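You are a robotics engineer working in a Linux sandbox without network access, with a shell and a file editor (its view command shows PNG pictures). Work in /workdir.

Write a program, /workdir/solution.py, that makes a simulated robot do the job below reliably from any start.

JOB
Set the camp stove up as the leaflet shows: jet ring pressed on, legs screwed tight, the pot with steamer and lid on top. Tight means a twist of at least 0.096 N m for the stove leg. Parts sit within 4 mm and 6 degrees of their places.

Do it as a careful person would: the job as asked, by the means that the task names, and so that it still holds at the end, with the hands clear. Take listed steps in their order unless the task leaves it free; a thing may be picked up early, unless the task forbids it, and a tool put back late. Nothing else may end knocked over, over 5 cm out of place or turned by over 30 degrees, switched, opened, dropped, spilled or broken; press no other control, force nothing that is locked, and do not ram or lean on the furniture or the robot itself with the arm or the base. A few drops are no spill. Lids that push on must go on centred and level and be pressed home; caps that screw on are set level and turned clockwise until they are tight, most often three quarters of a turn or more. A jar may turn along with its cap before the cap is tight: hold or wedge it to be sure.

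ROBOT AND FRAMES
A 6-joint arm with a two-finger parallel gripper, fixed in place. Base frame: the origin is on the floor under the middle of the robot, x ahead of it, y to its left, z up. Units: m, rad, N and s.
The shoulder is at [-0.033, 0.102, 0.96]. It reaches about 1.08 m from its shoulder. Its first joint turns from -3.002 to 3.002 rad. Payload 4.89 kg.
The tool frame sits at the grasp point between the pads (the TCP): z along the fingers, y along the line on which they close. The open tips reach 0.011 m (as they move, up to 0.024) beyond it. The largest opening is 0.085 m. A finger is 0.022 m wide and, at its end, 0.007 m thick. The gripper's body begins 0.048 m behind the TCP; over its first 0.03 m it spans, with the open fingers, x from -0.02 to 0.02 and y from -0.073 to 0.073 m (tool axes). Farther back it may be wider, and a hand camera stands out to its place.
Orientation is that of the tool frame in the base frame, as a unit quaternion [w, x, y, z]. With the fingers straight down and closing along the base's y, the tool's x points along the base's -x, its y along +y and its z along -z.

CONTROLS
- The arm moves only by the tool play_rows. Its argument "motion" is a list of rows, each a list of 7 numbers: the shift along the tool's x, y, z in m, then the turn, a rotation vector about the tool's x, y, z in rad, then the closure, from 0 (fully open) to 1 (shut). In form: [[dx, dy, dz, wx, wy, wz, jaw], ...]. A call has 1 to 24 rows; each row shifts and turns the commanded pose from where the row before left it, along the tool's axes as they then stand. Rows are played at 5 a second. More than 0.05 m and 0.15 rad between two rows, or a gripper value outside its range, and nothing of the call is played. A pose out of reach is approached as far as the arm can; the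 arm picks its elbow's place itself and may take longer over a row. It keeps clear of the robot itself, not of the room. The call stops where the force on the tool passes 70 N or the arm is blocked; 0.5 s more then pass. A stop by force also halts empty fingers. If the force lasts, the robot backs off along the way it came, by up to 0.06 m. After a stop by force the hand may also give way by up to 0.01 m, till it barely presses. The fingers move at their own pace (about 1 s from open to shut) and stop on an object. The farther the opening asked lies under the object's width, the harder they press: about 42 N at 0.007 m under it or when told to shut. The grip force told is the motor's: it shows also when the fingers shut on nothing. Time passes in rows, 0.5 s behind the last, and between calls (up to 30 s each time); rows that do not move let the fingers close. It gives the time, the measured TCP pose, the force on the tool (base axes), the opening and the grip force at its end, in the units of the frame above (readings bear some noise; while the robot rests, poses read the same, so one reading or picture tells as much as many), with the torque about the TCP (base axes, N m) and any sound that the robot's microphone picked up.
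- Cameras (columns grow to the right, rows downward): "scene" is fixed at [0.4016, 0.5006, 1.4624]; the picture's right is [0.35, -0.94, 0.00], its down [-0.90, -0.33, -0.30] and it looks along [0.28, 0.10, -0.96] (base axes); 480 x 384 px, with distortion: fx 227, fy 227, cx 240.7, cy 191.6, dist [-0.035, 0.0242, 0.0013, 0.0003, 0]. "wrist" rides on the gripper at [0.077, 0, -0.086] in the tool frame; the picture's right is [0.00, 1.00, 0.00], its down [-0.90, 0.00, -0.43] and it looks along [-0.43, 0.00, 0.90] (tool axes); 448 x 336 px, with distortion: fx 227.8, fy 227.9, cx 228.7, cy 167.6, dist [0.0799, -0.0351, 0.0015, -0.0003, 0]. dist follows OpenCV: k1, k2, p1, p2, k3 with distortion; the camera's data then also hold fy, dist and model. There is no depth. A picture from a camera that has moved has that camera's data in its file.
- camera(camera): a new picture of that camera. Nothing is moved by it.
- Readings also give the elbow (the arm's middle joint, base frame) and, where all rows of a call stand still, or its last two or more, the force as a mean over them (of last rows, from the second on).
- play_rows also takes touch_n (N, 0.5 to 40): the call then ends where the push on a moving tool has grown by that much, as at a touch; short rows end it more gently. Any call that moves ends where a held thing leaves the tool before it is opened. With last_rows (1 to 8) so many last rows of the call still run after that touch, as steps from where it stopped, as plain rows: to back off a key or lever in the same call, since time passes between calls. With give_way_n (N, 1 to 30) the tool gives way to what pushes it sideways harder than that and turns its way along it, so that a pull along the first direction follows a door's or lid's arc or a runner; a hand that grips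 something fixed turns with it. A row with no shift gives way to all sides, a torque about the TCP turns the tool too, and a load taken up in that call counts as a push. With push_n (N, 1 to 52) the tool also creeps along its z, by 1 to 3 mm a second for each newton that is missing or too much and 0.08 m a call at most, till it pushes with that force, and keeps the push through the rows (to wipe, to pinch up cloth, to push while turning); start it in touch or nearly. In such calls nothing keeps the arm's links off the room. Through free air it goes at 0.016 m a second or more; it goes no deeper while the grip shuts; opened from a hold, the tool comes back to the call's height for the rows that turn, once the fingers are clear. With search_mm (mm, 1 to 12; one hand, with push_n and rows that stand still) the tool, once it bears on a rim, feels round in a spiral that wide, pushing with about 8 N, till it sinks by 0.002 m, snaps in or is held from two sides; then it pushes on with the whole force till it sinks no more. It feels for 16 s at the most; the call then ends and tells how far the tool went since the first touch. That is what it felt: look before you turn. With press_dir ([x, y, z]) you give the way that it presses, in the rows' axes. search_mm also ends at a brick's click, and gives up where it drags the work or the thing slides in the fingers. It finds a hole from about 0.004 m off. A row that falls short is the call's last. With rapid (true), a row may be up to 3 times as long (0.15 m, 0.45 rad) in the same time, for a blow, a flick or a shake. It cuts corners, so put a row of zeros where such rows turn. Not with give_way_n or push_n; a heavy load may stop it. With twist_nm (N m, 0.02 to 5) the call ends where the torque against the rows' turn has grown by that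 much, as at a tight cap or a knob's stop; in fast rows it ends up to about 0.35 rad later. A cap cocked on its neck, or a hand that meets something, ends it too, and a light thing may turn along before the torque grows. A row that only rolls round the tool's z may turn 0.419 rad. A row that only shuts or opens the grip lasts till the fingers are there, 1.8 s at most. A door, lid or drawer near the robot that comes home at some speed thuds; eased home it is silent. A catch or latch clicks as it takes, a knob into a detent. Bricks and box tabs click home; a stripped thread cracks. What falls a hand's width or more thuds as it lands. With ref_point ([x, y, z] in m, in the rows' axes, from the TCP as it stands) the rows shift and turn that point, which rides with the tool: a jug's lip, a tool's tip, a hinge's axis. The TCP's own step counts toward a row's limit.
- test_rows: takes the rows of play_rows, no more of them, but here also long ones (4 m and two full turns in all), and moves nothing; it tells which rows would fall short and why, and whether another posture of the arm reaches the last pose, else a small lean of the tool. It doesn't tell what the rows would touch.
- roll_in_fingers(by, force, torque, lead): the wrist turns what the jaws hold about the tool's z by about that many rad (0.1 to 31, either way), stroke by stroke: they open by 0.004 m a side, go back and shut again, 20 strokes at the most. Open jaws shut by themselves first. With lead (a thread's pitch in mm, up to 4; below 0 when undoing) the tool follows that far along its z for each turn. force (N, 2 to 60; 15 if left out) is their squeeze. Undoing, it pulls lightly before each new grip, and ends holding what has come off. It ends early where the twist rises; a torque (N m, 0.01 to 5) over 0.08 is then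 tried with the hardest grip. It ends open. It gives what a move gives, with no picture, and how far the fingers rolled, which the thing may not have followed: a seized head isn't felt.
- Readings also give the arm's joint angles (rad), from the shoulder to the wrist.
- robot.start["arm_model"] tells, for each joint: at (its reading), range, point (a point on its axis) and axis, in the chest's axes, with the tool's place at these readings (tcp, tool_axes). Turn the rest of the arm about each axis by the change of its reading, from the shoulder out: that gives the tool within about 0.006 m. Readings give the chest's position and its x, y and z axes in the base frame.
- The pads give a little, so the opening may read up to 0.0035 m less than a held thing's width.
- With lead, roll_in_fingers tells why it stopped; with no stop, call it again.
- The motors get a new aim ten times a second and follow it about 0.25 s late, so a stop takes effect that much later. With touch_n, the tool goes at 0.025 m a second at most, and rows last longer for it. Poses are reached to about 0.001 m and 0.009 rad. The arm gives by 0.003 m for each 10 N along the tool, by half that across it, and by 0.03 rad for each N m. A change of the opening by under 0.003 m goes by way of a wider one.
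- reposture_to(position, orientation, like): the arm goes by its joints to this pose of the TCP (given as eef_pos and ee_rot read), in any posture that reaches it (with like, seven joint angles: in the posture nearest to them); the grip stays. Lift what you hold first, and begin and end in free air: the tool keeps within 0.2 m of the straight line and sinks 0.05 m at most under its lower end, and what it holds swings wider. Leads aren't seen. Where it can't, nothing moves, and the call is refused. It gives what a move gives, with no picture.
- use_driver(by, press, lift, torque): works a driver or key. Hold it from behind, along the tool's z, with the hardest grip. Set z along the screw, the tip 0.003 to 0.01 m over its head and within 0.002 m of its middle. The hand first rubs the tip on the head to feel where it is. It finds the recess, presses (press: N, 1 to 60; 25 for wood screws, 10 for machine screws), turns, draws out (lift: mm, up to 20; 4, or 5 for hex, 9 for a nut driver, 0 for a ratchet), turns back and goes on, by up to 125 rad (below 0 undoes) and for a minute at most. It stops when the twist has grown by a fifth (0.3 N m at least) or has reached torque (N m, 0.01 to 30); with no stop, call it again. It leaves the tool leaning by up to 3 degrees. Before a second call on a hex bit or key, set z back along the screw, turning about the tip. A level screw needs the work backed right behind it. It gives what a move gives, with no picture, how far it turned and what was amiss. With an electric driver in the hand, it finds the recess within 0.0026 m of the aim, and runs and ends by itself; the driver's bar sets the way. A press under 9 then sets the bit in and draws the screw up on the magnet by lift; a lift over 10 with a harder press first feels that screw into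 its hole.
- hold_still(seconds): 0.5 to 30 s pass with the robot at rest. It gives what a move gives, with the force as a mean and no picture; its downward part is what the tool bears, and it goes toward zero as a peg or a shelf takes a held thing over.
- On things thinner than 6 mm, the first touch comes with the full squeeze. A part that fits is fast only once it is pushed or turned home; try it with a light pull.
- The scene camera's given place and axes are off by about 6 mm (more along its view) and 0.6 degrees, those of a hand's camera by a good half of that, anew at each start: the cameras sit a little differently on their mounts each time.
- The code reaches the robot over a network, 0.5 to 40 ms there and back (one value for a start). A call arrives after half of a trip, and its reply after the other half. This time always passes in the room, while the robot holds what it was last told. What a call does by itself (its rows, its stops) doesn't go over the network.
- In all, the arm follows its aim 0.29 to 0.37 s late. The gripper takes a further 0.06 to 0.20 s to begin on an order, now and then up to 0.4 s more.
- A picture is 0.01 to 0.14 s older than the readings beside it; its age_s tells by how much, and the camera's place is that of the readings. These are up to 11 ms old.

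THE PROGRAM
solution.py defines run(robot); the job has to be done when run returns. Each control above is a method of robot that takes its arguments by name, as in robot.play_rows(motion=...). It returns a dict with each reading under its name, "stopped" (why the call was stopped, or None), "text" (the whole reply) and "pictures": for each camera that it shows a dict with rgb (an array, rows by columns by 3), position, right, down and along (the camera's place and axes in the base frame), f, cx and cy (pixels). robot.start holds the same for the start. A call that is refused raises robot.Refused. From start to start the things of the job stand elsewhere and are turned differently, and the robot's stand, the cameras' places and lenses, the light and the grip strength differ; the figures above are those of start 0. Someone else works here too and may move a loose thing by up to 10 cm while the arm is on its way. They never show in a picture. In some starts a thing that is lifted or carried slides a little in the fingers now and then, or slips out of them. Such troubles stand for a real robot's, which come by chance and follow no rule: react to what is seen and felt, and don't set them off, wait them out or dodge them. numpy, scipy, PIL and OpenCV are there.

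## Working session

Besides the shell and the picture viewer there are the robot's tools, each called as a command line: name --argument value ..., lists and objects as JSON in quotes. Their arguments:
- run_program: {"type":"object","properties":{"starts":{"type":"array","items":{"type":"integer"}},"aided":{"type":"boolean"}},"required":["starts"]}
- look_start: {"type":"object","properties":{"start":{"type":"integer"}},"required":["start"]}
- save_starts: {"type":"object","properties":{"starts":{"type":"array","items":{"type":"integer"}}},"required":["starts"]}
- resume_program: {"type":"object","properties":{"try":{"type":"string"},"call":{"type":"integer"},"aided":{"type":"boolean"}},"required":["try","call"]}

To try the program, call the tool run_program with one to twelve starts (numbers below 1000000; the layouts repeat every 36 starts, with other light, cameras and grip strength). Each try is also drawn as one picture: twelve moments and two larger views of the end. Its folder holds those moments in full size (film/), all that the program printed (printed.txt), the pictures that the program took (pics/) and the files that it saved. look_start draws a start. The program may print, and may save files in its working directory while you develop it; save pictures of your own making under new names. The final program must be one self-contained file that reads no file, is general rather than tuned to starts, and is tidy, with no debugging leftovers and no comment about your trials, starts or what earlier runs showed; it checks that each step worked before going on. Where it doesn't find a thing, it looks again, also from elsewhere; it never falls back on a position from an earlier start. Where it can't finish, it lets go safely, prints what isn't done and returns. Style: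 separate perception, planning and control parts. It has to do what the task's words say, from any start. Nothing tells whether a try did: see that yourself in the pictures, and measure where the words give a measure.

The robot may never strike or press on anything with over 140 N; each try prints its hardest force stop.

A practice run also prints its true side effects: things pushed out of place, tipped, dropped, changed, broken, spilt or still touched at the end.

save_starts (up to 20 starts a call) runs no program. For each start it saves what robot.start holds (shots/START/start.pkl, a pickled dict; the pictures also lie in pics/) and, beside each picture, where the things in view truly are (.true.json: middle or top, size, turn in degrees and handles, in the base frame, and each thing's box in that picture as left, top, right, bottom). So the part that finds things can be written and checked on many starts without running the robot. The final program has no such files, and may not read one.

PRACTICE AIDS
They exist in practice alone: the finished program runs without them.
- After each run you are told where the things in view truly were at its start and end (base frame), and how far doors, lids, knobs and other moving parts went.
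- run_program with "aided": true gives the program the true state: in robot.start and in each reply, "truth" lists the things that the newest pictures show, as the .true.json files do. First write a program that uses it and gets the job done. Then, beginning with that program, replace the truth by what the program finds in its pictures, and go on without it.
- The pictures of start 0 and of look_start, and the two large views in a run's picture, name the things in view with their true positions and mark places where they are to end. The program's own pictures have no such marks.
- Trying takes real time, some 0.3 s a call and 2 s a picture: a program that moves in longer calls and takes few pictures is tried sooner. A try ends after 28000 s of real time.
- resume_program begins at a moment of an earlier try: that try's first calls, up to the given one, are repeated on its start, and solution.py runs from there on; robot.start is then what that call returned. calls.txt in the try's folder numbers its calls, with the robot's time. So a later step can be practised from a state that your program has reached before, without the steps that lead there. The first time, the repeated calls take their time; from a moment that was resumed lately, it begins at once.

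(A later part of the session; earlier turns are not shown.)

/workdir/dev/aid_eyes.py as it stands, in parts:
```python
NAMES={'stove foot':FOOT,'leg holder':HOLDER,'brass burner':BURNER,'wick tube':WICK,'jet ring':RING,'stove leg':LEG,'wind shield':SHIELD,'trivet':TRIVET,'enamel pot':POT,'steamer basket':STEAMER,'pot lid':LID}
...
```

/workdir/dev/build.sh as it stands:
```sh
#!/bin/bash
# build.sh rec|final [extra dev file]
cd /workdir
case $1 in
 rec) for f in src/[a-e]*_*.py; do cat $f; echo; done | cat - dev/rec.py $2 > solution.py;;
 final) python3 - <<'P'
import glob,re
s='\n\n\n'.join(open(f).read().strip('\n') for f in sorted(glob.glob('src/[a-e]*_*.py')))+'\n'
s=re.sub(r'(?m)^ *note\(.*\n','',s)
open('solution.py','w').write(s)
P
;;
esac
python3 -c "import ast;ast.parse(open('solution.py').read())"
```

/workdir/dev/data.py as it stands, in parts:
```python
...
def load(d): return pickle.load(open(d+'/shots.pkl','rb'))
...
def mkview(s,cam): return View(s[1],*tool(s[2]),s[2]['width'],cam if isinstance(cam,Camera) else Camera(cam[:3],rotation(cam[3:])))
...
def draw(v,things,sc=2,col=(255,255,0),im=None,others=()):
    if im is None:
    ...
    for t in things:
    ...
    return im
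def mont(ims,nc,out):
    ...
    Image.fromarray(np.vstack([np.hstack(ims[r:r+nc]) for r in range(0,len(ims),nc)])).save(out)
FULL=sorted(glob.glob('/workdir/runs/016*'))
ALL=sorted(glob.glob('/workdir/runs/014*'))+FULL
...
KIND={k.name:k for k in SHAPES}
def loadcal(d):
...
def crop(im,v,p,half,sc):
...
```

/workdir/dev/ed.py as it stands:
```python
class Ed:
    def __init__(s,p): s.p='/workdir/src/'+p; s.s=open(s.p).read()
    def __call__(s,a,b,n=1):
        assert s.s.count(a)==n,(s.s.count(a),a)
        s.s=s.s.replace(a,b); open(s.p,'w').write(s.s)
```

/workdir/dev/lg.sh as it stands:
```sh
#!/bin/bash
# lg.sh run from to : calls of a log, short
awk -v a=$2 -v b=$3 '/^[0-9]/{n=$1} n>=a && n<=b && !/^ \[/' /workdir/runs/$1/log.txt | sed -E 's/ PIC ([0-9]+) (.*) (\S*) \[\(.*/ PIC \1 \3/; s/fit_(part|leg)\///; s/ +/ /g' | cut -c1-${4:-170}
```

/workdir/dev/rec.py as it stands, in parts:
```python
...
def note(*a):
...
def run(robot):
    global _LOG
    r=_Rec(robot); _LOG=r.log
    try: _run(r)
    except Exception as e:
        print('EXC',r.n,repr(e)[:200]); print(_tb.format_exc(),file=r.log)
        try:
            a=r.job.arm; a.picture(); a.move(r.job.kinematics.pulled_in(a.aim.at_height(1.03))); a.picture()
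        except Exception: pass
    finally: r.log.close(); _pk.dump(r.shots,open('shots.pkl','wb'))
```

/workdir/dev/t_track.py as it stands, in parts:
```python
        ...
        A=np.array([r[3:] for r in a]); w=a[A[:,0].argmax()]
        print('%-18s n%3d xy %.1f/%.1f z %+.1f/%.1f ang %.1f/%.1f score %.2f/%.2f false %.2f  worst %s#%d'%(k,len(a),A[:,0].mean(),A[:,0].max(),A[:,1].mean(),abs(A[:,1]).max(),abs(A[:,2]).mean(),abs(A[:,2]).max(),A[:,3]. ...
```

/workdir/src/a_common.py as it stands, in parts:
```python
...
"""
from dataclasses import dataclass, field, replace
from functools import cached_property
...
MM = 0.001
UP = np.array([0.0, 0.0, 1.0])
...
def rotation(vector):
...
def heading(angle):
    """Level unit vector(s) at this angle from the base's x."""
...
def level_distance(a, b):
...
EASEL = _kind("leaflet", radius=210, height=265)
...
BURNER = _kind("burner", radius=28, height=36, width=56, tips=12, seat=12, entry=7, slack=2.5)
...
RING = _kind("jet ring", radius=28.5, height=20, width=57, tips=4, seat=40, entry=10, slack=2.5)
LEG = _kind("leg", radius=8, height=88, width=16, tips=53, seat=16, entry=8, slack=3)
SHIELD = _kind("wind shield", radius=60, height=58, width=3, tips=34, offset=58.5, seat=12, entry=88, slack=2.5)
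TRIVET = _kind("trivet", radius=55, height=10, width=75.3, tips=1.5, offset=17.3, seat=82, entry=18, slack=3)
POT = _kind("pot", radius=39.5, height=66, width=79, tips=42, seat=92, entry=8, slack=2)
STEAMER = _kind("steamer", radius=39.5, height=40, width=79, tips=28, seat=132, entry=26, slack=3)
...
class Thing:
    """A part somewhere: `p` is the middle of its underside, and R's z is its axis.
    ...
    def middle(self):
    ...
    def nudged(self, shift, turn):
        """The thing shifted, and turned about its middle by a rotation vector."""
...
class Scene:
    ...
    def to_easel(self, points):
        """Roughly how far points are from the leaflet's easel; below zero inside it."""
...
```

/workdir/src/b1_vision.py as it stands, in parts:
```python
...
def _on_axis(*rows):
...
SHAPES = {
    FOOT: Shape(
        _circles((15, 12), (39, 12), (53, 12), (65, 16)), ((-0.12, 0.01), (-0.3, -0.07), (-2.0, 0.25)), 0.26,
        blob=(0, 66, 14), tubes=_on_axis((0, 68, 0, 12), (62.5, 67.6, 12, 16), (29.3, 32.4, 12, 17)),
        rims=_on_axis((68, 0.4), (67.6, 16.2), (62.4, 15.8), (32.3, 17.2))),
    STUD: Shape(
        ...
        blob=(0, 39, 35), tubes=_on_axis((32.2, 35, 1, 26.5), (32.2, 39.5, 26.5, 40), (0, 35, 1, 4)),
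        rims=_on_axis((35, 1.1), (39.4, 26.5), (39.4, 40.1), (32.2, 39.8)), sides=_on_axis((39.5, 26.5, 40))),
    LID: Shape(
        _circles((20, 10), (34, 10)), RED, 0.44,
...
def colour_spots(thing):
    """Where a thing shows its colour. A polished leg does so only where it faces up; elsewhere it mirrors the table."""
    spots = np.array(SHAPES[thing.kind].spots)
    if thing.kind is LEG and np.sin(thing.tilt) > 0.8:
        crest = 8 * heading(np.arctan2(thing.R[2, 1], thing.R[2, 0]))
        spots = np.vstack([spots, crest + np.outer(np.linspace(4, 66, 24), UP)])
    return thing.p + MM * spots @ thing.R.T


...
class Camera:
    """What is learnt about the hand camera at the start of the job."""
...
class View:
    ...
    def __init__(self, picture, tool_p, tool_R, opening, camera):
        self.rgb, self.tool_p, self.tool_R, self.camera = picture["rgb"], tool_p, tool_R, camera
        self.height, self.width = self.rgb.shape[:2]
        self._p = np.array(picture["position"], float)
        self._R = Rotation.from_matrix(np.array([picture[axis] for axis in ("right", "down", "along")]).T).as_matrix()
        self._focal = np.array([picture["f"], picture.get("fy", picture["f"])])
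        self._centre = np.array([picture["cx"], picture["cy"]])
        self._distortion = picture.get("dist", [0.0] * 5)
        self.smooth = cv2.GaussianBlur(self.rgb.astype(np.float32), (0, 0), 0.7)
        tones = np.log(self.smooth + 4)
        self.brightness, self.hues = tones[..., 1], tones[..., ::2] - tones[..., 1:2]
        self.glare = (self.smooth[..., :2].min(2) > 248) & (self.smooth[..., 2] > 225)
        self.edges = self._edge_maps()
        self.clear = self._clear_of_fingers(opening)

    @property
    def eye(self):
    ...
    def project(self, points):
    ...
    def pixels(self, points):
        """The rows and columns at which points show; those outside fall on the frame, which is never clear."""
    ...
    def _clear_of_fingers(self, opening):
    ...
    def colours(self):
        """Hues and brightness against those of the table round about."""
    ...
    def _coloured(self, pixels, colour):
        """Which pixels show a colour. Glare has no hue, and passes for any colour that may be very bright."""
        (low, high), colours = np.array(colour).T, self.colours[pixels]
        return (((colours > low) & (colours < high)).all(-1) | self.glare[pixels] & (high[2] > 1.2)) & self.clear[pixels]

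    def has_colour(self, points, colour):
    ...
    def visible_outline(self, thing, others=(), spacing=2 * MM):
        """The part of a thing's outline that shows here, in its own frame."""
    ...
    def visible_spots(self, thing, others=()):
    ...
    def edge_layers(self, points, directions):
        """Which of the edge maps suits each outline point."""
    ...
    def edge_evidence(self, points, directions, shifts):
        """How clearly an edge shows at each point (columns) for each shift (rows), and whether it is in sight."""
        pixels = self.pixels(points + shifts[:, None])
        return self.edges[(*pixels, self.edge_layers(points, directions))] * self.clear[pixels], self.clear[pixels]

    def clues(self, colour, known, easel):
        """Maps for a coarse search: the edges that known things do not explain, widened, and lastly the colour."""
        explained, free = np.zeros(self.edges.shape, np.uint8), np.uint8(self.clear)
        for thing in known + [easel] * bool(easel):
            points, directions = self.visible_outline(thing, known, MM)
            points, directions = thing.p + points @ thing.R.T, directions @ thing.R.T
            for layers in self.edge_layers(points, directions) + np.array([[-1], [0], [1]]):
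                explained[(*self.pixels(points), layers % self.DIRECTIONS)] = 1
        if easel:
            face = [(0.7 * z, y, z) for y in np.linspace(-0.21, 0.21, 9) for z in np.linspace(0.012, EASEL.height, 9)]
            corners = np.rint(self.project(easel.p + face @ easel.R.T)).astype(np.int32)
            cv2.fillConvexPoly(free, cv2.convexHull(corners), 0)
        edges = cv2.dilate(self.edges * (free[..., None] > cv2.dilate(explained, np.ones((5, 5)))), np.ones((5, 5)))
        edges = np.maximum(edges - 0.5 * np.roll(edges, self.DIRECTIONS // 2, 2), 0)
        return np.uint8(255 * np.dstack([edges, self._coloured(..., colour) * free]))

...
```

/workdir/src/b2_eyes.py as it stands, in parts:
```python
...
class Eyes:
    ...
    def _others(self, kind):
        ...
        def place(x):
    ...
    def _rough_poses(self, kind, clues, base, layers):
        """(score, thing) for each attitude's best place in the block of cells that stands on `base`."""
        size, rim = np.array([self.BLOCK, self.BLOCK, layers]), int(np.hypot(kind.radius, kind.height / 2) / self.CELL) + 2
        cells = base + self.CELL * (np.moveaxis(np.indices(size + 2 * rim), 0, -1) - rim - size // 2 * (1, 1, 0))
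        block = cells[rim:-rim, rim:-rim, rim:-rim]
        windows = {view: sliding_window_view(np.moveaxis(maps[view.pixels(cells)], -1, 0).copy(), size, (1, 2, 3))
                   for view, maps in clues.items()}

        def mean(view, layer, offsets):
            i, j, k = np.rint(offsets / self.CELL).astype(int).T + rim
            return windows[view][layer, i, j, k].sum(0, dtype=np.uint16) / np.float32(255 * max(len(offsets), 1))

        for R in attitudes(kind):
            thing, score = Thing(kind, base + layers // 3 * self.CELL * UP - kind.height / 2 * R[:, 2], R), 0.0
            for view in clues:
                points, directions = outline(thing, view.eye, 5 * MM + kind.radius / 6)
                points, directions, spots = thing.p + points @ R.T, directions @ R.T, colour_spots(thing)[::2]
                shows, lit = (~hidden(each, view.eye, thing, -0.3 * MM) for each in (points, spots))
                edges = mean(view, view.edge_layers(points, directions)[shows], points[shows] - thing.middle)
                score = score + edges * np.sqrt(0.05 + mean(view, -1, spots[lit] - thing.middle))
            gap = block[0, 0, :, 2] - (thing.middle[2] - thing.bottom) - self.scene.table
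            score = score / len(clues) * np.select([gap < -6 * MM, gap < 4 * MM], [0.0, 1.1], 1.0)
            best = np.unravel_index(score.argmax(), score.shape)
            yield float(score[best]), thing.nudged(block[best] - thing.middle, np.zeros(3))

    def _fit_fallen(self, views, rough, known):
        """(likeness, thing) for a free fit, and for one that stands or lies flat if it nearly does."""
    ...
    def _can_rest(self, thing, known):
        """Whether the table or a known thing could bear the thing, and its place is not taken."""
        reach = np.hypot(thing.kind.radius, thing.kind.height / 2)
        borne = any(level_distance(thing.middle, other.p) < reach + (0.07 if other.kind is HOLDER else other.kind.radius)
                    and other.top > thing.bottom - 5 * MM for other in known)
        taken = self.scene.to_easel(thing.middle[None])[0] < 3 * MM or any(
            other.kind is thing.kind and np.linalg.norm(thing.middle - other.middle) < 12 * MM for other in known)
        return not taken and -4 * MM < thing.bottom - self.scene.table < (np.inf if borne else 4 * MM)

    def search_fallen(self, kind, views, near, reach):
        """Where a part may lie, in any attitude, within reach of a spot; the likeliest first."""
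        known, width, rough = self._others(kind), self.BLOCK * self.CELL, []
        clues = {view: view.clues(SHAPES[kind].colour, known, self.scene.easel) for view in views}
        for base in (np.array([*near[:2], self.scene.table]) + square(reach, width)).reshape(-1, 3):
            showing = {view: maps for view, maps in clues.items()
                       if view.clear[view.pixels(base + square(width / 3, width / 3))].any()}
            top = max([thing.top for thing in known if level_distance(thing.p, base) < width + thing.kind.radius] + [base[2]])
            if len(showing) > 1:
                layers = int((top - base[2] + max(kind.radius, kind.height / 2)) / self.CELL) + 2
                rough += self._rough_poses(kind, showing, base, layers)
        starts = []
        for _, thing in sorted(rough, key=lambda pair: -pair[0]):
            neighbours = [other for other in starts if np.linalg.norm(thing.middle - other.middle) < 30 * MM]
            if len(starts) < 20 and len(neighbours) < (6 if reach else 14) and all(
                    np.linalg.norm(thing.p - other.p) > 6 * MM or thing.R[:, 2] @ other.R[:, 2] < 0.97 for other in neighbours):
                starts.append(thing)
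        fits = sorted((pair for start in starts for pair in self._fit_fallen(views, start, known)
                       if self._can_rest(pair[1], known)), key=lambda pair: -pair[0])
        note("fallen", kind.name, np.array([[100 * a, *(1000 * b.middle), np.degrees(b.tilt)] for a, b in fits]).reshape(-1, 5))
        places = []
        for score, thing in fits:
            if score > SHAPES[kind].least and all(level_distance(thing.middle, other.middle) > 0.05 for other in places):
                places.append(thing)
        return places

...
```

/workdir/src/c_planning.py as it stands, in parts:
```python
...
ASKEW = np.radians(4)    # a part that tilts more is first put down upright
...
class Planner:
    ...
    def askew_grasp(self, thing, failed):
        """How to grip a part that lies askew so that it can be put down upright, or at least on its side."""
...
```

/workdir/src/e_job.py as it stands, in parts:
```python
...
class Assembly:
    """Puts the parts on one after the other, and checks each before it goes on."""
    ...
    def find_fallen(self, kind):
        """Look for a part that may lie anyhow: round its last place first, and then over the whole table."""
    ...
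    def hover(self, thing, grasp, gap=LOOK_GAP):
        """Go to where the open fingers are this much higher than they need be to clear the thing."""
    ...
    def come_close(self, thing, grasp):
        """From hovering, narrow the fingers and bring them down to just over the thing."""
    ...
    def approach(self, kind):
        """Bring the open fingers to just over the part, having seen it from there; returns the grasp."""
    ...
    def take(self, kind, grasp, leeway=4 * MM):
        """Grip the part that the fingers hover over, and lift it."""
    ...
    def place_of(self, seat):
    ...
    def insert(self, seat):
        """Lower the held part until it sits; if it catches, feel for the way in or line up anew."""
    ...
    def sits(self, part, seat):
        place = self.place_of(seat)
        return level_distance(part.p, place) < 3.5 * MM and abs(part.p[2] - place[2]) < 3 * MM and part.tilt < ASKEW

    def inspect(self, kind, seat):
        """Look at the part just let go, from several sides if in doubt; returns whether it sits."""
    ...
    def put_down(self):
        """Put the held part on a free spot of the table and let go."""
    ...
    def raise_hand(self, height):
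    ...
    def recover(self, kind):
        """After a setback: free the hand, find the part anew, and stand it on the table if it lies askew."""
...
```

View /workdir/v/a.png

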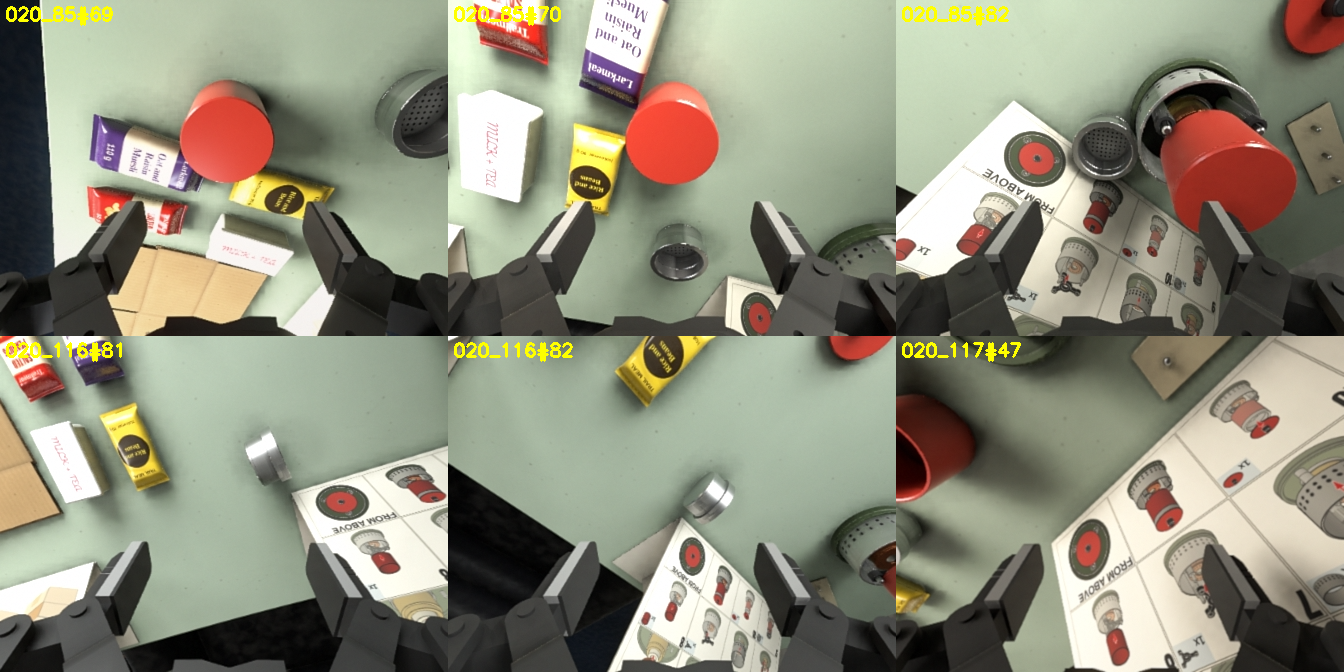

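```bash
cd /workdir && cat dev/t_surv.py | head -30; python3 - <<'P'
p='dev/rec.py'; s=open(p).read()
s=s.replace("    finally: r.log.close();","    finally:\n        j=r.job; c=j.eyes.camera; sc=j.scene; _pk.dump((c.shift,c.turn,c.tint,sc.table,{},sc.easel and (sc.easel.p,sc.easel.R),sc.clutter,sc.spots),open('cal.pkl','wb'))\n        r.log.close();")
open(p,'w').write(s)
P
tail -5 dev/rec.py
```

```text
exec(open('/workdir/dev/data.py').read())
import time
from multiprocessing import Pool
WANT=[FOOT,HOLDER,BURNER,WICK,RING,SHIELD,TRIVET,POT,STEAMER,LID]
def one(d):
    sh=load(d); sc=Scene(); E=Eyes(sc); DBG.clear(); t0=time.time()
    vs=[mkview(s,E.camera) for s in sh[:10]]; T={t.kind:t for s in sh[:10] for t in truths(s)}
    f=set(WANT)-E.search(vs[:6],set(WANT)); t1=time.time()
    bad=[k.name for k in WANT if k not in f or level_distance(sc.loose[k].p,T[k].p)>.012]
    good={k.name:max([s for _,n,s,p,a in DBG if n==k.name and level_distance(p,T[k].p)<.012],default=0) for k in WANT}
    wrong={k.name:max([s for _,n,s,p,a in DBG if n==k.name and level_distance(p,T[k].p)>.03],default=0) for k in WANT}
    out=f"{d[-9:]} bad {bad} "+' '.join(f"{good[k.name]*100:.0f}/{wrong[k.name]*100:.0f}" for k in WANT)
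    if not bad:
        E.calibrate(vs[:6],vs[6:]); 
        err=[level_distance(sc.loose[k].p,T[k].p)/MM for k in WANT]
        ye=[np.degrees(wrap(sc.loose[k].yaw-T[k].yaw,p)) for k,p in((FOOT,THIRDS[1]),(HOLDER,np.pi),(TRIVET,THIRDS[1]))]
        out+=f" | err {max(err):.1f} foot {err[0]:.1f} yaw {np.round(ye,1)} table {(sc.table-.74)/MM:.1f}"
        t=[t for s in sh[:10] for t in s[2]['truth'] if t['name']=='leaflet' and t['centre'][1]>.45]
        if t and sc.easel: f=np.radians(t[0]['yaw']+90); e=(sc.easel.p-np.array([*t[0]['centre'][:2],.74])+.0965*heading(f))@sc.easel.R; out+=f" easel {np.round(e[:2]/MM)} {np.degrees(wrap(sc.easel.yaw-f)):.0f}"
        else: out+=f' easel {sc.easel is not None} {bool(t)}'
        pickle.dump((E.camera.shift,E.camera.turn,E.camera.tint,sc.table,{k.name:(t.p,t.R) for k,t in sc.loose.items()},sc.easel and (sc.easel.p,sc.easel.R),sc.clutter),open(d+'/cal.pkl','wb'))
    return out+f" cl {len(sc.clutter)}"
if __name__=='__main__':
    for r in Pool(2).imap(one,sorted(glob.glob(sys.argv[1])) if len(sys.argv)>1 else ALL): print(r,flush=True)
            a=r.job.arm; a.picture(); a.move(r.job.kinematics.pulled_in(a.aim.at_height(1.03))); a.picture()
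        except Exception: pass
    finally:
        j=r.job; c=j.eyes.camera; sc=j.scene; _pk.dump((c.shift,c.turn,c.tint,sc.table,{},sc.easel and (sc.easel.p,sc.easel.R),sc.clutter,sc.spots),open('cal.pkl','wb'))
        r.log.close(); _pk.dump(r.shots,open('shots.pkl','wb'))
```

```bash
cd /workdir && python3 dev/t_surv.py '/workdir/runs/020*' | sed 's/bad.*|//' ; cat > dev/ep.py <<'P'
exec(open('/workdir/dev/data.py').read())
def episode(tag):
    """tag like 020_85#69 : scene as at that picture"""
    r,i=tag.split('#'); d='/workdir/runs/'+r.replace('_','_start'); sh=load(d); i=int(i); E,sc=loadcal(d); st=sh[i][2]['state']
    sc.loose={KIND[k]:Thing(KIND[k],p,R) for k,(p,R) in st['loose'].items()}; sc.pegs=st['pegs']; sc.fitted=[Thing(KIND[k],p) for k,p in st['fitted']]
    return E,sc,sh,i,KIND[sh[i][0].split(':')[0]]
def parts(vs,t,known):
    out=[]
    for v in vs:
        p,d=v.visible_outline(t,[t,*known],2*MM); ev,cl=v.edge_evidence(t.p+p@t.R.T,d@t.R.T,np.zeros((1,3))); sp=v.visible_spots(t,[t,*known])
        out.append('%.2f/%.2f'%(ev.sum()/max(cl.sum(),1),v.has_colour(sp,SHAPES[t.kind].colour).mean() if len(sp) else 0))
    return ' '.join(out)
P
cat > dev/t2.py <<'P'
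exec(open('/workdir/dev/ep.py').read())
E,sc,sh,i,k=episode('020_116#81'); vs=[mkview(s,E.camera) for s in sh[i:i+3]]; C=np.array([.741,.406,.778]); known=E._others(k)
best=[]
for az in np.arange(24)*np.pi/12:
    R=rotation(np.radians(80)*heading(az)); t=Thing(k,C-.02*R[:,2],R); best+=list(E._fit_fallen(vs,t,known))
best.sort(key=lambda p:-p[0]); s,t=best[0]; print(s,t.middle,np.degrees(t.tilt),t.bottom,parts(vs,t,known),E._can_rest(t,known))
for v in vs:
    sp=v.visible_spots(t,[t]); print(np.percentile(v.colours[v.pixels(sp)],[10,50,90],axis=0).T.ravel())
ims=[crop(draw(v,[t],3),v,C,120,3) for v in vs]
E,sc,sh,i,k=episode('020_117#47'); vs=[mkview(s,E.camera) for s in sh[i-3:i+2]]
b=E.search_fallen(k,vs,np.array([.646,.588,.75]),0)[0]; print(b.middle,sc.to_easel(b.middle[None]),(b.middle-sc.easel.p)@sc.easel.R,parts(vs,b,E._others(k)))
ims+=[crop(draw(v,[b,sc.easel],3),v,b.middle,120,3) for v in vs]
mont(ims,4,'v/a.png')
P
python3 dev/t2.py
```

```text
_start116  err 1.2 foot 0.6 yaw [-0.3 -0.3  0.5] table 0.2 easel [ 2. -1.] 0 cl 599
_start117  err 1.3 foot 0.5 yaw [-0.1 -0.1  0.3] table 0.1 easel [ 1. -1.] -0 cl 597
_start118  err 1.1 foot 0.9 yaw [ 0.3  0.1 -0.2] table -0.2 easel [2. 4.] -0 cl 619
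_start119  err 0.6 foot 0.4 yaw [-0.4 -0.4  0.2] table -0.3 easel [2. 1.] 0 cl 497
_start120  err 1.4 foot 1.4 yaw [-0.3  0.3  0.3] table -0.5 easel [ 2. -2.] 0 cl 654
0_start85  err 0.7 foot 0.3 yaw [ 0.5 -0.2  0.3] table -0.4 easel [ 2. -0.] -1 cl 407
0.2508582615378362 [0.74 0.41 0.78] 80.42621014137539 0.7358765540746497 0.33/1.00 0.35/0.00 0.48/0.56 False
[ 0.03  0.06  0.07  0.03  0.05  0.09 -0.36 -0.03  0.11]
[-0.01 -0.01 -0.   -0.    0.01  0.02 -0.38 -0.23 -0.15]
[ 0.    0.01  0.05  0.01  0.02  0.04 -0.92 -0.17 -0.04]
[0.64 0.58 0.76] [0.02] [-0.01 -0.06  0.02] 0.36/1.00 0.27/0.71 0.32/0.95 0.22/1.00 0.28/1.00
```

View /workdir/v/a.png

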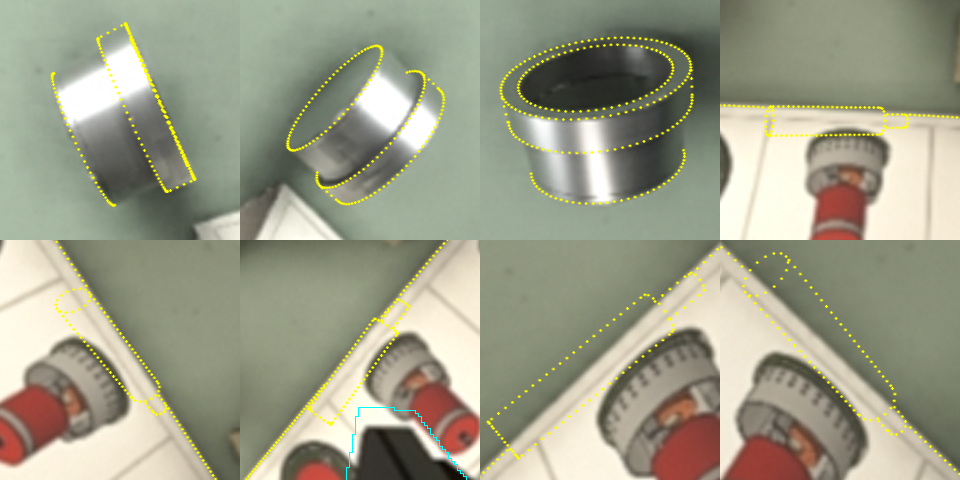

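```bash
cd /workdir && cat > dev/t3.py <<'P'
exec(open('/workdir/dev/data.py').read())
import re
ims=[]
for d in sorted(glob.glob(sys.argv[1])):
    sh=load(d); seen=set()
    for i,s in enumerate(sh):
        kn=s[0].split(':')[0]
        if 'fallen' not in s[0] or kn=='leg' or kn not in sys.argv[2:]: continue
        for t in s[2]['truth']:
            if NAMES.get(t['name']) is KIND[kn] and 'centre' in t and t['tilt']>45:
                v=mkview(s,Camera()); C=np.array(t['centre'])
                if np.linalg.norm(C-v.eye)>.27: continue
                sc=5 if KIND[kn].radius<.03 else 2.5
                im=crop(cv2.resize(v.rgb,None,fx=sc,fy=sc,interpolation=cv2.INTER_CUBIC),v,C,110,sc); cv2.putText(im,f"{d[-3:]}#{i} {kn[:5]} {t['tilt']}",(3,15),0,.5,(255,255,0),1); ims.append(im)
print(len(ims)); mont(ims[:24],6,'v/a.png')
P
python3 dev/t3.py '/workdir/runs/0[12][80]*' 'wick tube' burner 'jet ring' 'wind shield' steamer lid trivet pot
```

```text
18
```

View /workdir/v/a.png

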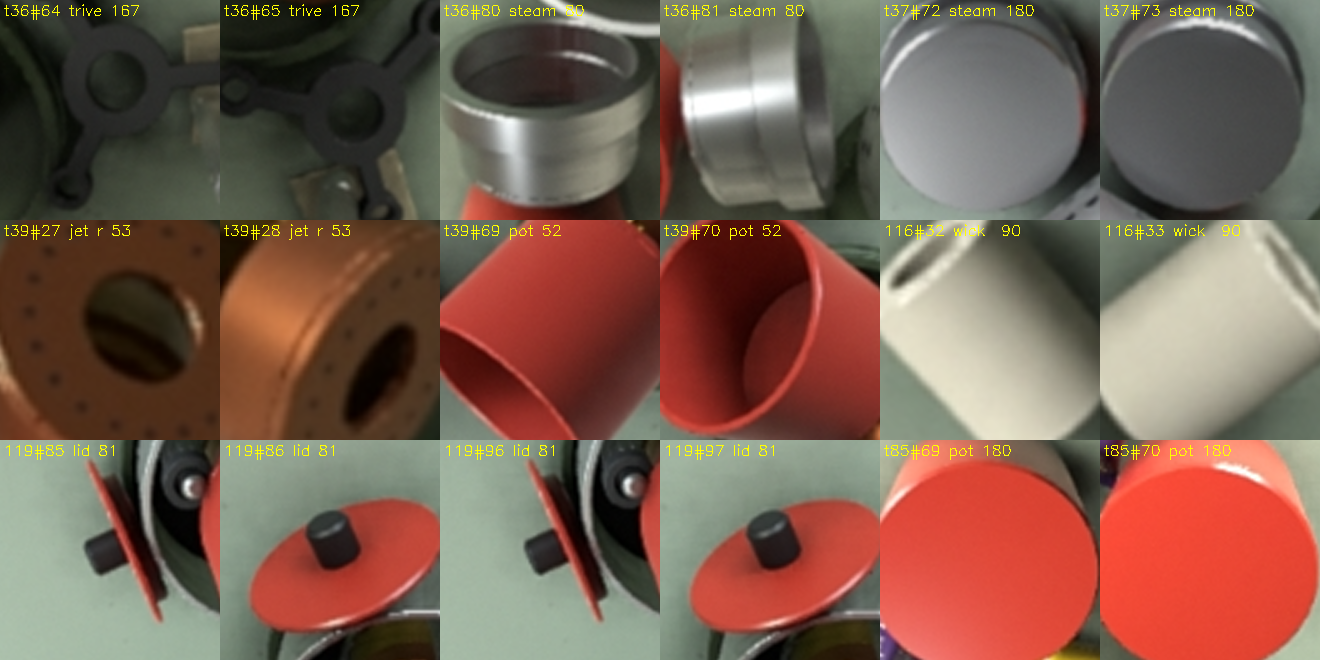

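```bash
cd /workdir && python3 - <<'P'
import sys; sys.path.insert(0,'dev')
from ed import Ed
v=Ed('b1_vision.py')
v('''    """Where a thing shows its colour. A polished leg does so only where it faces up; elsewhere it mirrors the table."""
    spots = np.array(SHAPES[thing.kind].spots)
    if thing.kind is LEG and np.sin(thing.tilt) > 0.8:
        crest = 8 * heading(np.arctan2(thing.R[2, 1], thing.R[2, 0]))
        spots = np.vstack([spots, crest + np.outer(np.linspace(4, 66, 24), UP)])
    return thing.p + MM * spots @ thing.R.T
''','''    """Where a thing shows its colour. Polished steel does so where it faces up; elsewhere it mirrors the table."""
    shape = SHAPES[thing.kind]
    spots, crest = list(shape.spots), heading(np.arctan2(thing.R[2, 1], thing.R[2, 0]))
    if thing.kind in (LEG, STEAMER, SHIELD) and np.sin(thing.tilt) > 0.8:
        for _, _, radius, bottom, top in shape.sides:
            spots += [radius * crest + z * UP for z in np.arange(bottom + 3, top - 2, 100 * MM / thing.kind.radius / 5)]
    return thing.p + MM * np.array(spots) @ thing.R.T
''')
v("sides=_on_axis((39.5, 26.5, 40))),","\n        sides=_on_axis((35, 1, 26), (39.5, 26.5, 40))),")
v("(32.2, 39.8)), \n","(32.2, 39.8)),\n")
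v('''        self.clear = self._clear_of_fingers(opening)
''','''        self.clear = self._clear_of_fingers(opening)
        self.telling = self.clear
''')
v('''        return (((colours > low) & (colours < high)).all(-1) | self.glare[pixels] & (high[2] > 1.2)) & self.clear[pixels]
''','''        within = ((colours > low) & (colours < high)).all(-1)
        return (within | self.glare[pixels] & (high[2] > 1.2)) & self.telling[pixels]
''')
v("self.edge_layers(points, directions))] * self.clear[pixels], self.clear[pixels]","self.edge_layers(points, directions))] * self.telling[pixels], self.clear[pixels]")
v('''    def clues(self, colour, known, easel):
        """Maps for a coarse search: the edges that known things do not explain, widened, and lastly the colour."""
        explained, free = np.zeros(self.edges.shape, np.uint8), np.uint8(self.clear)
        for thing in known + [easel] * bool(easel):
''','''    def without(self, easel):
        """The same view, but the leaflet with its drawings of the parts speaks for nothing in it."""
        view, telling = copy(self), np.uint8(self.clear)
        if easel:
            face = [(0.7 * z, y, z) for y in np.linspace(-1, 1, 9) * EASEL.radius for z in np.linspace(0, EASEL.height, 9)]
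            corners = np.rint(self.project(easel.p + face @ easel.R.T)).astype(np.int32)
            cv2.fillConvexPoly(telling, cv2.convexHull(corners), 0)
        view.telling = cv2.erode(telling, np.ones((5, 5))).astype(bool)
        return view

    def clues(self, colour, known):
        """Maps for a coarse search: the edges that known things do not explain, widened, and lastly the colour."""
        explained = np.zeros(self.edges.shape, np.uint8)
        for thing in known:
''')
v('''        if easel:
            face = [(0.7 * z, y, z) for y in np.linspace(-0.21, 0.21, 9) for z in np.linspace(0.012, EASEL.height, 9)]
            corners = np.rint(self.project(easel.p + face @ easel.R.T)).astype(np.int32)
            cv2.fillConvexPoly(free, cv2.convexHull(corners), 0)
        edges = cv2.dilate(self.edges * (free[..., None] > cv2.dilate(explained, np.ones((5, 5)))), np.ones((5, 5)))
''','''        unexplained = self.telling[..., None] > cv2.dilate(explained, np.ones((5, 5)))
        edges = cv2.dilate(self.edges * unexplained, np.ones((5, 5)))
''')
v("self._coloured(..., colour) * free]","self._coloured(..., colour)]")
a=Ed('a_common.py'); a("from dataclasses","from copy import copy\nfrom dataclasses")
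e=Ed('b2_eyes.py')
e('''        clues = {view: view.clues(SHAPES[kind].colour, known, self.scene.easel) for view in views}
''','''        plain = [view.without(self.scene.easel) for view in views]
        clues = {view: view.clues(SHAPES[kind].colour, known) for view in plain}
''')
e("self._fit_fallen(views, start, known)","self._fit_fallen(plain if kind is LEG else views, start, known)")
e("gap < -6 * MM, gap","gap < -8 * MM, gap")
e("not taken and -4 * MM <","not taken and -min(thing.kind.radius / 2, 7 * MM) <")
j=Ed('e_job.py')
j('''        place = self.place_of(seat)
        return level_distance(part.p, place) < 3.5 * MM and abs(part.p[2] - place[2]) < 3 * MM and part.tilt < ASKEW
''','''        place = self.place_of(seat)
        rim_height = abs(part.p[2] - place[2]) + part.kind.radius * part.tilt
        return level_distance(part.p, place) < 3.5 * MM and rim_height < 3.2 * MM and part.tilt < ASKEW
''')
P
cat > dev/flip.py <<'P'

# dev only: turn parts upside down before they are fitted, to practise the righting
def _flip(t): return t.nudged(np.zeros(3),np.pi*t.R[:,0])
_install=Assembly.install
def _inst(self,kind):
    if kind in (BURNER,RING,POT,STEAMER):
        try:
            self.approach(kind); self.raise_hand(.2); thing=self.scene.loose[kind]=_flip(self.scene.loose[kind])
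            for step in range(2):
                grasp=self.planner.askew_grasp(thing,[]); self.hover(thing,grasp); self.come_close(thing,grasp); self.take(kind,grasp,leeway=12*MM); self.put_down()
                if step==0:
                    believed=self.scene.loose[kind]; self.find_fallen(kind); thing=self.scene.loose[kind]; note("found", kind.name, thing.middle / MM, np.degrees(thing.tilt))
                    if thing.R[:,2]@believed.R[:,2]<0: thing=self.scene.loose[kind]=_flip(thing)
        except Setback as e: print('flip',kind.name,str(e)[:70]); note('setback',str(e))
        try: self.recover(kind)
        except Setback as e: print('rec',kind.name,str(e)[:70]); note('setback',str(e))
        if kind in self.scene.loose: self.scene.spots=[p for p in self.scene.spots]
Assembly.install=_inst
P
dev/build.sh rec dev/flip.py && python3 -c "import solution"; cat > dev/t_ep.py <<'P'
# replay find_fallen episodes: far views (3) and the last two close views
exec(open('/workdir/dev/ep.py').read())
from multiprocessing import Pool
def eps(pat):
    for d in sorted(glob.glob('/workdir/runs/'+pat)):
        sh=load(d); tag=d.split('/')[-1].replace('start','')
        for i,s in enumerate(sh):
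            if 'fallen' in s[0] and ('fallen' not in sh[i-1][0] or s[2]['call']-sh[i-1][2]['call']>5 or ('018' in tag and [x[0] for x in sh[:i]].count(s[0])%5==0)): yield f'{tag}#{i}',s[0].split(':')[0]
def one(tag):
    E,sc,sh,i,k=episode(tag); ss=sh[i:i+5]; vs=[mkview(s,E.camera) for s in ss]; aim=lambda v,r:v.eye+r*(v.tool_R@[-.28,0,.96])
    near=aim(vs[0],.35); known=E._others(k); old=[u.middle for u in known if u.kind is k]
    T=[t for s in ss[:3+2*('018' in tag)] for t in s[2]['truth'] if NAMES.get(t['name']) is k and 'centre' in t and all(level_distance(t['centre'],p)>.004 for p in old)]
    if not T: return tag+' '+k.name+' not in view'
    t=min(T,key=lambda t:level_distance(t['centre'],aim(vs[3],.22) if '018' in tag else near)); C=np.array(t['centre']); off=12*(k is TRIVET)
    DBG.clear(); E.search_fallen(k,vs[:3],near,.11); F=DBG[-1][2]
    good=np.linalg.norm(F[:,1:4]-C*1000,axis=1)<30+off; other=np.array([min(np.linalg.norm(f[1:4]-np.array(u['centre'])*1000) for u in T) for f in F])>30+off
    E.search_fallen(k,[v for v in vs if v.clear[v.pixels(C)]],C+[.005,-.005,0],0); G=DBG[-1][2]
    if not len(G): return tag+' '+k.name+' nothing close'
    err=np.round(G[0,1:]-[*C*1000,t['tilt']]).astype(int)
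    return f"{tag} {k.name[:7]} tilt {t['tilt']} far {F[good,0].max(initial=0):.0f}/{F[other,0].max(initial=0):.0f} close {G[0,0]:.0f}/{G[np.linalg.norm(G[:,1:]-G[0,1:],axis=1)>15,0].max(initial=0):.0f}"+(f' err {err}' if abs(err[:3]).max()>2+off or abs(err[3])>3 else '')
if __name__=='__main__':
    tags=[t for t,k in eps(sys.argv[1]) if len(sys.argv)<3 or k in sys.argv[2:]]
    for o in Pool(2).imap(one,tags): print(o,flush=True)
P
python3 dev/t_ep.py '018*' leg steamer
```

```text
018_36#33 leg tilt 0 far 34/15 close 36/20
018_36#40 leg tilt 0 far 32/7 close 33/29
018_36#47 leg tilt 15 far 32/7 close 33/27 err [ -7 -19  -2 -15]
018_36#77 steamer tilt 80 far 36/14 close 37/18
018_37#27 leg tilt 26 far 38/17 close 38/23
018_37#34 leg tilt 90 far 38/13 close 38/11
018_37#41 leg tilt 17 far 39/14 close 31/24 err [  2   3 -10  -1]
018_37#69 steamer tilt 180 far 39/19 close 40/29
018_38#27 leg tilt 0 far 35/16 close 34/19
018_38#34 leg tilt 0 far 34/12 close 35/20
018_38#41 leg tilt 0 far 29/11 close 31/16
018_38#69 steamer tilt 0 far 50/21 close 51/35
018_39#31 leg tilt 42 far 47/16 close 35/29 err [  6   9 -11   0]
018_39#38 leg tilt 0 far 33/16 close 37/16
018_39#45 leg tilt 90 far 33/0 close 49/33 err [-11 -60  42 -49]
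018_39#73 steamer tilt 0 far 48/17 close 48/32
018_40#31 leg tilt 96 far 31/18 close 30/28 err [ 0  1 -2 -6]
018_40#38 leg tilt 0 far 34/22 close 34/20
018_40#45 leg tilt 0 far 29/0 close 33/27
018_40#73 steamer tilt 0 far 43/17 close 45/32
018_41#33 leg tilt 95 far 41/18 close 40/32 err [ 0  0 -1 -5]
018_41#40 leg tilt 90 far 51/22 close 47/27
018_41#47 leg tilt 90 far 25/0 close 23/8 err [-7 -6 -1  0]
018_41#77 steamer tilt 0 far 44/13 close 44/30
```

run_program --starts '[121,122,123]' --aided true

```text
start 121: the program ran to its end; ended at 711 s after 314 calls; force stops 0; side effects: none; picture: runs/021_start121/film.png
truly, at the start (base frame, m): stove foot middle [0.692, 0.605, 0.751], turned 117.0 degrees; brass burner middle [0.458, 0.543, 0.758], turned -145.0 degrees; wick tube middle [0.587, 0.402, 0.76], turned -73.0 degrees; wind shield middle [0.71, 0.341, 0.769], turned -71.0 degrees; trivet middle [0.412, 0.776, 0.745], turned 58.0 degrees; enamel pot middle [0.789, 0.482, 0.773], turned -43.0 degrees; steamer basket middle [0.922, 0.455, 0.76], turned -22.0 degrees; pot lid middle [0.552, 0.49, 0.753], turned -143.0 degrees; jet ring middle [0.383, 0.639, 0.75], turned -143.0 degrees; stove leg middle [0.465, 0.693, 0.789], turned -55.0 degrees; stove leg middle [0.493, 0.654, 0.789], turned -55.0 degrees; stove leg middle [0.52, 0.615, 0.789], turned -55.0 degrees; leg holder middle [0.493, 0.654, 0.748], turned -55.0 degrees
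truly, at the end (base frame, m): stove foot middle [0.692, 0.605, 0.751], turned 117.0 degrees; brass burner middle [0.457, 0.543, 0.758], turned 24.0 degrees; wick tube middle [0.587, 0.402, 0.76], turned -73.0 degrees; wind shield middle [0.71, 0.341, 0.769], turned -71.0 degrees; trivet middle [0.412, 0.776, 0.745], turned 58.0 degrees; enamel pot middle [0.789, 0.482, 0.773], turned -43.0 degrees; steamer basket middle [0.922, 0.455, 0.76], turned -22.0 degrees; pot lid middle [0.552, 0.49, 0.753], turned -143.0 degrees; jet ring middle [0.381, 0.64, 0.75], turned -158.0 degrees; stove leg middle [0.465, 0.693, 0.789], turned -55.0 degrees; stove leg middle [0.493, 0.654, 0.789], turned -55.0 degrees; stove leg middle [0.52, 0.615, 0.789], turned -55.0 degrees; trail meal pack middle [0.962, 0.299, 0.753], turned -43.0 degrees; breakfast muesli pack middle [0.85, 0.189, 0.756], turned -47.0 degrees; mini lunch box middle [1.021, 0.231, 0.759], turned -48.0 degrees; snack peanut pack middle [0.91, 0.122, 0.752], turned -42.0 degrees
flip pot the arm did not get where it was sent
flip steamer the arm did not get where it was sent
The stove is set up.

start 122: the program ran to its end; ended at 434 s after 201 calls; force stops 0; side effects: cs steamer is still touched; picture: runs/021_start122/film.png
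truly, at the start (base frame, m): stove foot middle [0.551, 0.439, 0.751], turned 47.0 degrees; brass burner middle [0.408, 0.501, 0.758], turned 141.0 degrees; wick tube middle [0.456, 0.558, 0.76], turned -141.0 degrees; wind shield middle [0.724, 0.381, 0.769], turned -37.0 degrees; trivet middle [0.394, 0.645, 0.745], turned 75.0 degrees; enamel pot middle [0.7, 0.563, 0.773], turned -27.0 degrees; steamer basket middle [0.937, 0.338, 0.76], turned -144.0 degrees; pot lid middle [0.787, 0.214, 0.753], turned -143.0 degrees; jet ring middle [0.591, 0.833, 0.75], turned -136.0 degrees; stove leg middle [0.557, 0.684, 0.789], turned -49.0 degrees; stove leg middle [0.588, 0.648, 0.789], turned -49.0 degrees; stove leg middle [0.62, 0.611, 0.789], turned -49.0 degrees
truly, at the end (base frame, m): stove foot middle [0.551, 0.439, 0.751], turned 47.0 degrees; brass burner middle [0.407, 0.501, 0.758], turned -108.0 degrees; wick tube middle [0.456, 0.558, 0.76], turned -141.0 degrees; wind shield middle [0.724, 0.381, 0.769], turned -37.0 degrees; trivet middle [0.394, 0.645, 0.745], turned 75.0 degrees; enamel pot middle [0.7, 0.563, 0.773], turned -27.0 degrees; steamer basket middle [0.903, 0.333, 0.808], turned 177.0 degrees; pot lid middle [0.787, 0.214, 0.753], turned -143.0 degrees; jet ring middle [0.591, 0.833, 0.75], turned -136.0 degrees; stove leg middle [0.557, 0.684, 0.789], turned -49.0 degrees; stove leg middle [0.588, 0.648, 0.789], turned -49.0 degrees; stove leg middle [0.62, 0.611, 0.789], turned -49.0 degrees; trail meal pack middle [0.962, 0.228, 0.753], turned -43.0 degrees; mini lunch box middle [1.021, 0.16, 0.759], turned -48.0 degrees; breakfast muesli pack middle [0.85, 0.119, 0.756], turned -47.0 degrees; leaflet middle [0.833, 0.692,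 0.873], turned -45.0 degrees
flip jet ring the robot refused a call (row 1 steps farther than a row can; nothing 
flip pot the arm did not get where it was sent
flip steamer the robot refused a call (row 1 steps farther than a row can; nothing 
rec steamer the robot refused a call (row 1 steps farther than a row can; nothing 
The stove is set up.
The hand could not be cleared: the robot refused a call (row 1 steps farther than a row can; nothing moved).

start 123: the program ran to its end; ended at 279 s after 136 calls; force stops 0; side effects: cs jets is still touched; picture: runs/021_start123/film.png
truly, at the start (base frame, m): stove foot middle [0.69, 0.631, 0.751], turned -51.0 degrees; brass burner middle [0.589, 0.552, 0.758], turned -127.0 degrees; wick tube middle [0.493, 0.56, 0.76], turned -18.0 degrees; wind shield middle [0.617, 0.361, 0.769], turned 37.0 degrees; trivet middle [0.379, 0.666, 0.745], turned 120.0 degrees; enamel pot middle [0.806, 0.534, 0.773], turned -170.0 degrees; steamer basket middle [0.938, 0.437, 0.76], turned 11.0 degrees; pot lid middle [0.745, 0.28, 0.753], turned 152.0 degrees; jet ring middle [0.735, 0.426, 0.75], turned 87.0 degrees; stove leg middle [0.524, 0.768, 0.789], turned -37.0 degrees; stove leg middle [0.563, 0.739, 0.789], turned -37.0 degrees; stove leg middle [0.601, 0.71, 0.789], turned -37.0 degrees
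truly, at the end (base frame, m): stove foot middle [0.69, 0.631, 0.751], turned -51.0 degrees; brass burner middle [0.588, 0.556, 0.768], turned 91.0 degrees; wick tube middle [0.493, 0.56, 0.76], turned -18.0 degrees; wind shield middle [0.617, 0.361, 0.769], turned 37.0 degrees; enamel pot middle [0.806, 0.534, 0.773], turned -170.0 degrees; steamer basket middle [0.938, 0.437, 0.76], turned 11.0 degrees; pot lid middle [0.745, 0.28, 0.753], turned 152.0 degrees; jet ring middle [0.738, 0.427, 0.811], turned 113.0 degrees; stove leg middle [0.524, 0.768, 0.789], turned -37.0 degrees; stove leg middle [0.563, 0.739, 0.789], turned -37.0 degrees; stove leg middle [0.601, 0.71, 0.789], turned -37.0 degrees; trail meal pack middle [0.962, 0.299, 0.753], turned -43.0 degrees; breakfast muesli pack middle [0.85, 0.189, 0.756], turned -47.0 degrees; mini lunch box middle [1.021, 0.231, 0.759], turned -48.0 degrees; snack peanut pack middle [0.91, 0.122, 0.752], turned -42.0 degrees; leaflet middle [0.846, 0.763, 0.873], turned -45.0 degrees
flip burner the burner is lost
rec burner the burner is lost
flip jet ring the robot refused a call (row 1 steps farther than a row can; nothing 
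rec jet ring the robot refused a call (row 1 steps farther than a row can; nothing 
flip pot the robot refused a call (row 1 steps farther than a row can; nothing 
rec pot the robot refused a call (row 1 steps farther than a row can; nothing 
flip steamer the robot refused a call (row 1 steps farther than a row can; nothing 
rec steamer the robot refused a call (row 1 steps farther than a row can; nothing 
The stove is set up.
The hand could not be cleared: the robot refused a call (row 1 steps farther than a row can; nothing moved).
```

```bash
cd /workdir && python3 dev/recs.py 'runs/021*' | cut -c1-110 | head -50; n=$(grep -B1 -m1 "refused" runs/021_start123/log.txt | head -1 | cut -d' ' -f1); dev/lg.sh 021_start123 $((n-5)) $n 220
```

```text
021_start121
   51 #16 burner [0.459, 0.54, 0.768] tilt 90 found 90 err [-1  0 -1] foot 242
   78 #21 burner FALSE [0.4572 0.5425 0.7567]
   105 #26 burner [0.452, 0.543, 0.768] tilt 90 found 90 err [-1  0 -1] foot 248
   130 #31 burner [0.457, 0.543, 0.758] tilt 0 found 0 err [-1  0 -1] foot 243
   163 #38 jet ring [0.369, 0.636, 0.769] tilt 90 found 90 err [ 0  0 -2] foot 324
   190 #43 jet ring [0.384, 0.637, 0.769] tilt 90 found 90 err [-1  0 -2] foot 309
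   215 #48 jet ring [0.381, 0.638, 0.768] tilt 90 found 90 err [ 0  1 -1] foot 312
   240 #53 jet ring [0.382, 0.639, 0.768] tilt 90 found 90 err [-1  0 -1] foot 312
   264 #58 jet ring [0.381, 0.64, 0.75] tilt 0 found 0 err [-1  1 -1] foot 313
   SB 270 the arm did not get where it was sent
   287 #65 pot [0.789, 0.482, 0.773] tilt 0 found 0 err [-1  1 -1] foot 156
   SB 293 the arm did not get where it was sent
   310 #72 steamer [0.922, 0.455, 0.76] tilt 0 found 0 err [-1  0 -1] foot 275
021_start122
   53 #16 burner [0.411, 0.499, 0.768] tilt 90 found 90 err [-1  0  0] foot 153
   80 #21 burner [0.407, 0.501, 0.758] tilt 180 found 176 err [0 0 0] foot 156
   106 #26 burner [0.416, 0.501, 0.768] tilt 90 found 90 err [0 0 0] foot 149
   130 #31 burner [0.407, 0.501, 0.758] tilt 0 found 0 err [0 0 0] foot 157
   SB 136 the robot refused a call (row 1 steps farther than a row
   152 #38 jet ring [0.591, 0.833, 0.75] tilt 0 found 0 err [0 0 0] foot 396
   SB 158 the arm did not get where it was sent
   175 #45 pot [0.7, 0.563, 0.773] tilt 0 found 0 err [0 0 0] foot 194
   SB 181 the robot refused a call (row 1 steps farther than a row
   SB 181 the robot refused a call (row 1 steps farther than a row
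021_start123
   SB 72 the burner is lost
   SB 105 the burner is lost
   SB 112 the robot refused a call (row 1 steps farther than a row
   SB 112 the robot refused a call (row 1 steps farther than a row
   SB 112 the robot refused a call (row 1 steps farther than a row
   SB 112 the robot refused a call (row 1 steps farther than a row
   SB 112 the robot refused a call (row 1 steps farther than a row
   SB 112 the robot refused a call (row 1 steps farther than a row
120 263.7 jet ring _inst/take/close_on 1 [740.4 420.6 784.1] q6 0.613 F [0.1, -0.7, 0.2] T -0.03 w 77.4 
121 265.5 jet ring _inst/take/close_on 6 {'touch_n': 5} [740.6 421.2 759.6] q6 0.614 F [-0.6, 0.0, -0.9] T -0.01 w 77.4 
122 267.4 jet ring _inst/take/close_on 1 [740.7 421.2 759.7] q6 0.614 F [0.0, 0.4, -0.8] T 0.03 w 56.6 
123 268.6 jet ring _inst/take 3 [740.5 421.4 785.8] q6 0.614 F [-0.1, 0.6, -0.3] T 0.0 w 56.6 
124 270.8 jet ring _inst/put_down/travel 24 [737.8 421.3 819.1] q6 0.536 F [-0.7, -0.7, -1.0] T 0.01 w 56.6 {'out of reach, approached as far as the arm can': 'row 4 (row 4: joint 3 at its end (1 is at the shoulder); sho
125 272.6 jet ring _inst/put_down/travel 6 [737.7 419.1 820.2] q6 0.07 F [0.5, 0.0, -0.8] T -0.03 w 56.6 
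 # setback the robot refused a call (row 1 steps farther than a row can; nothing moved)
```

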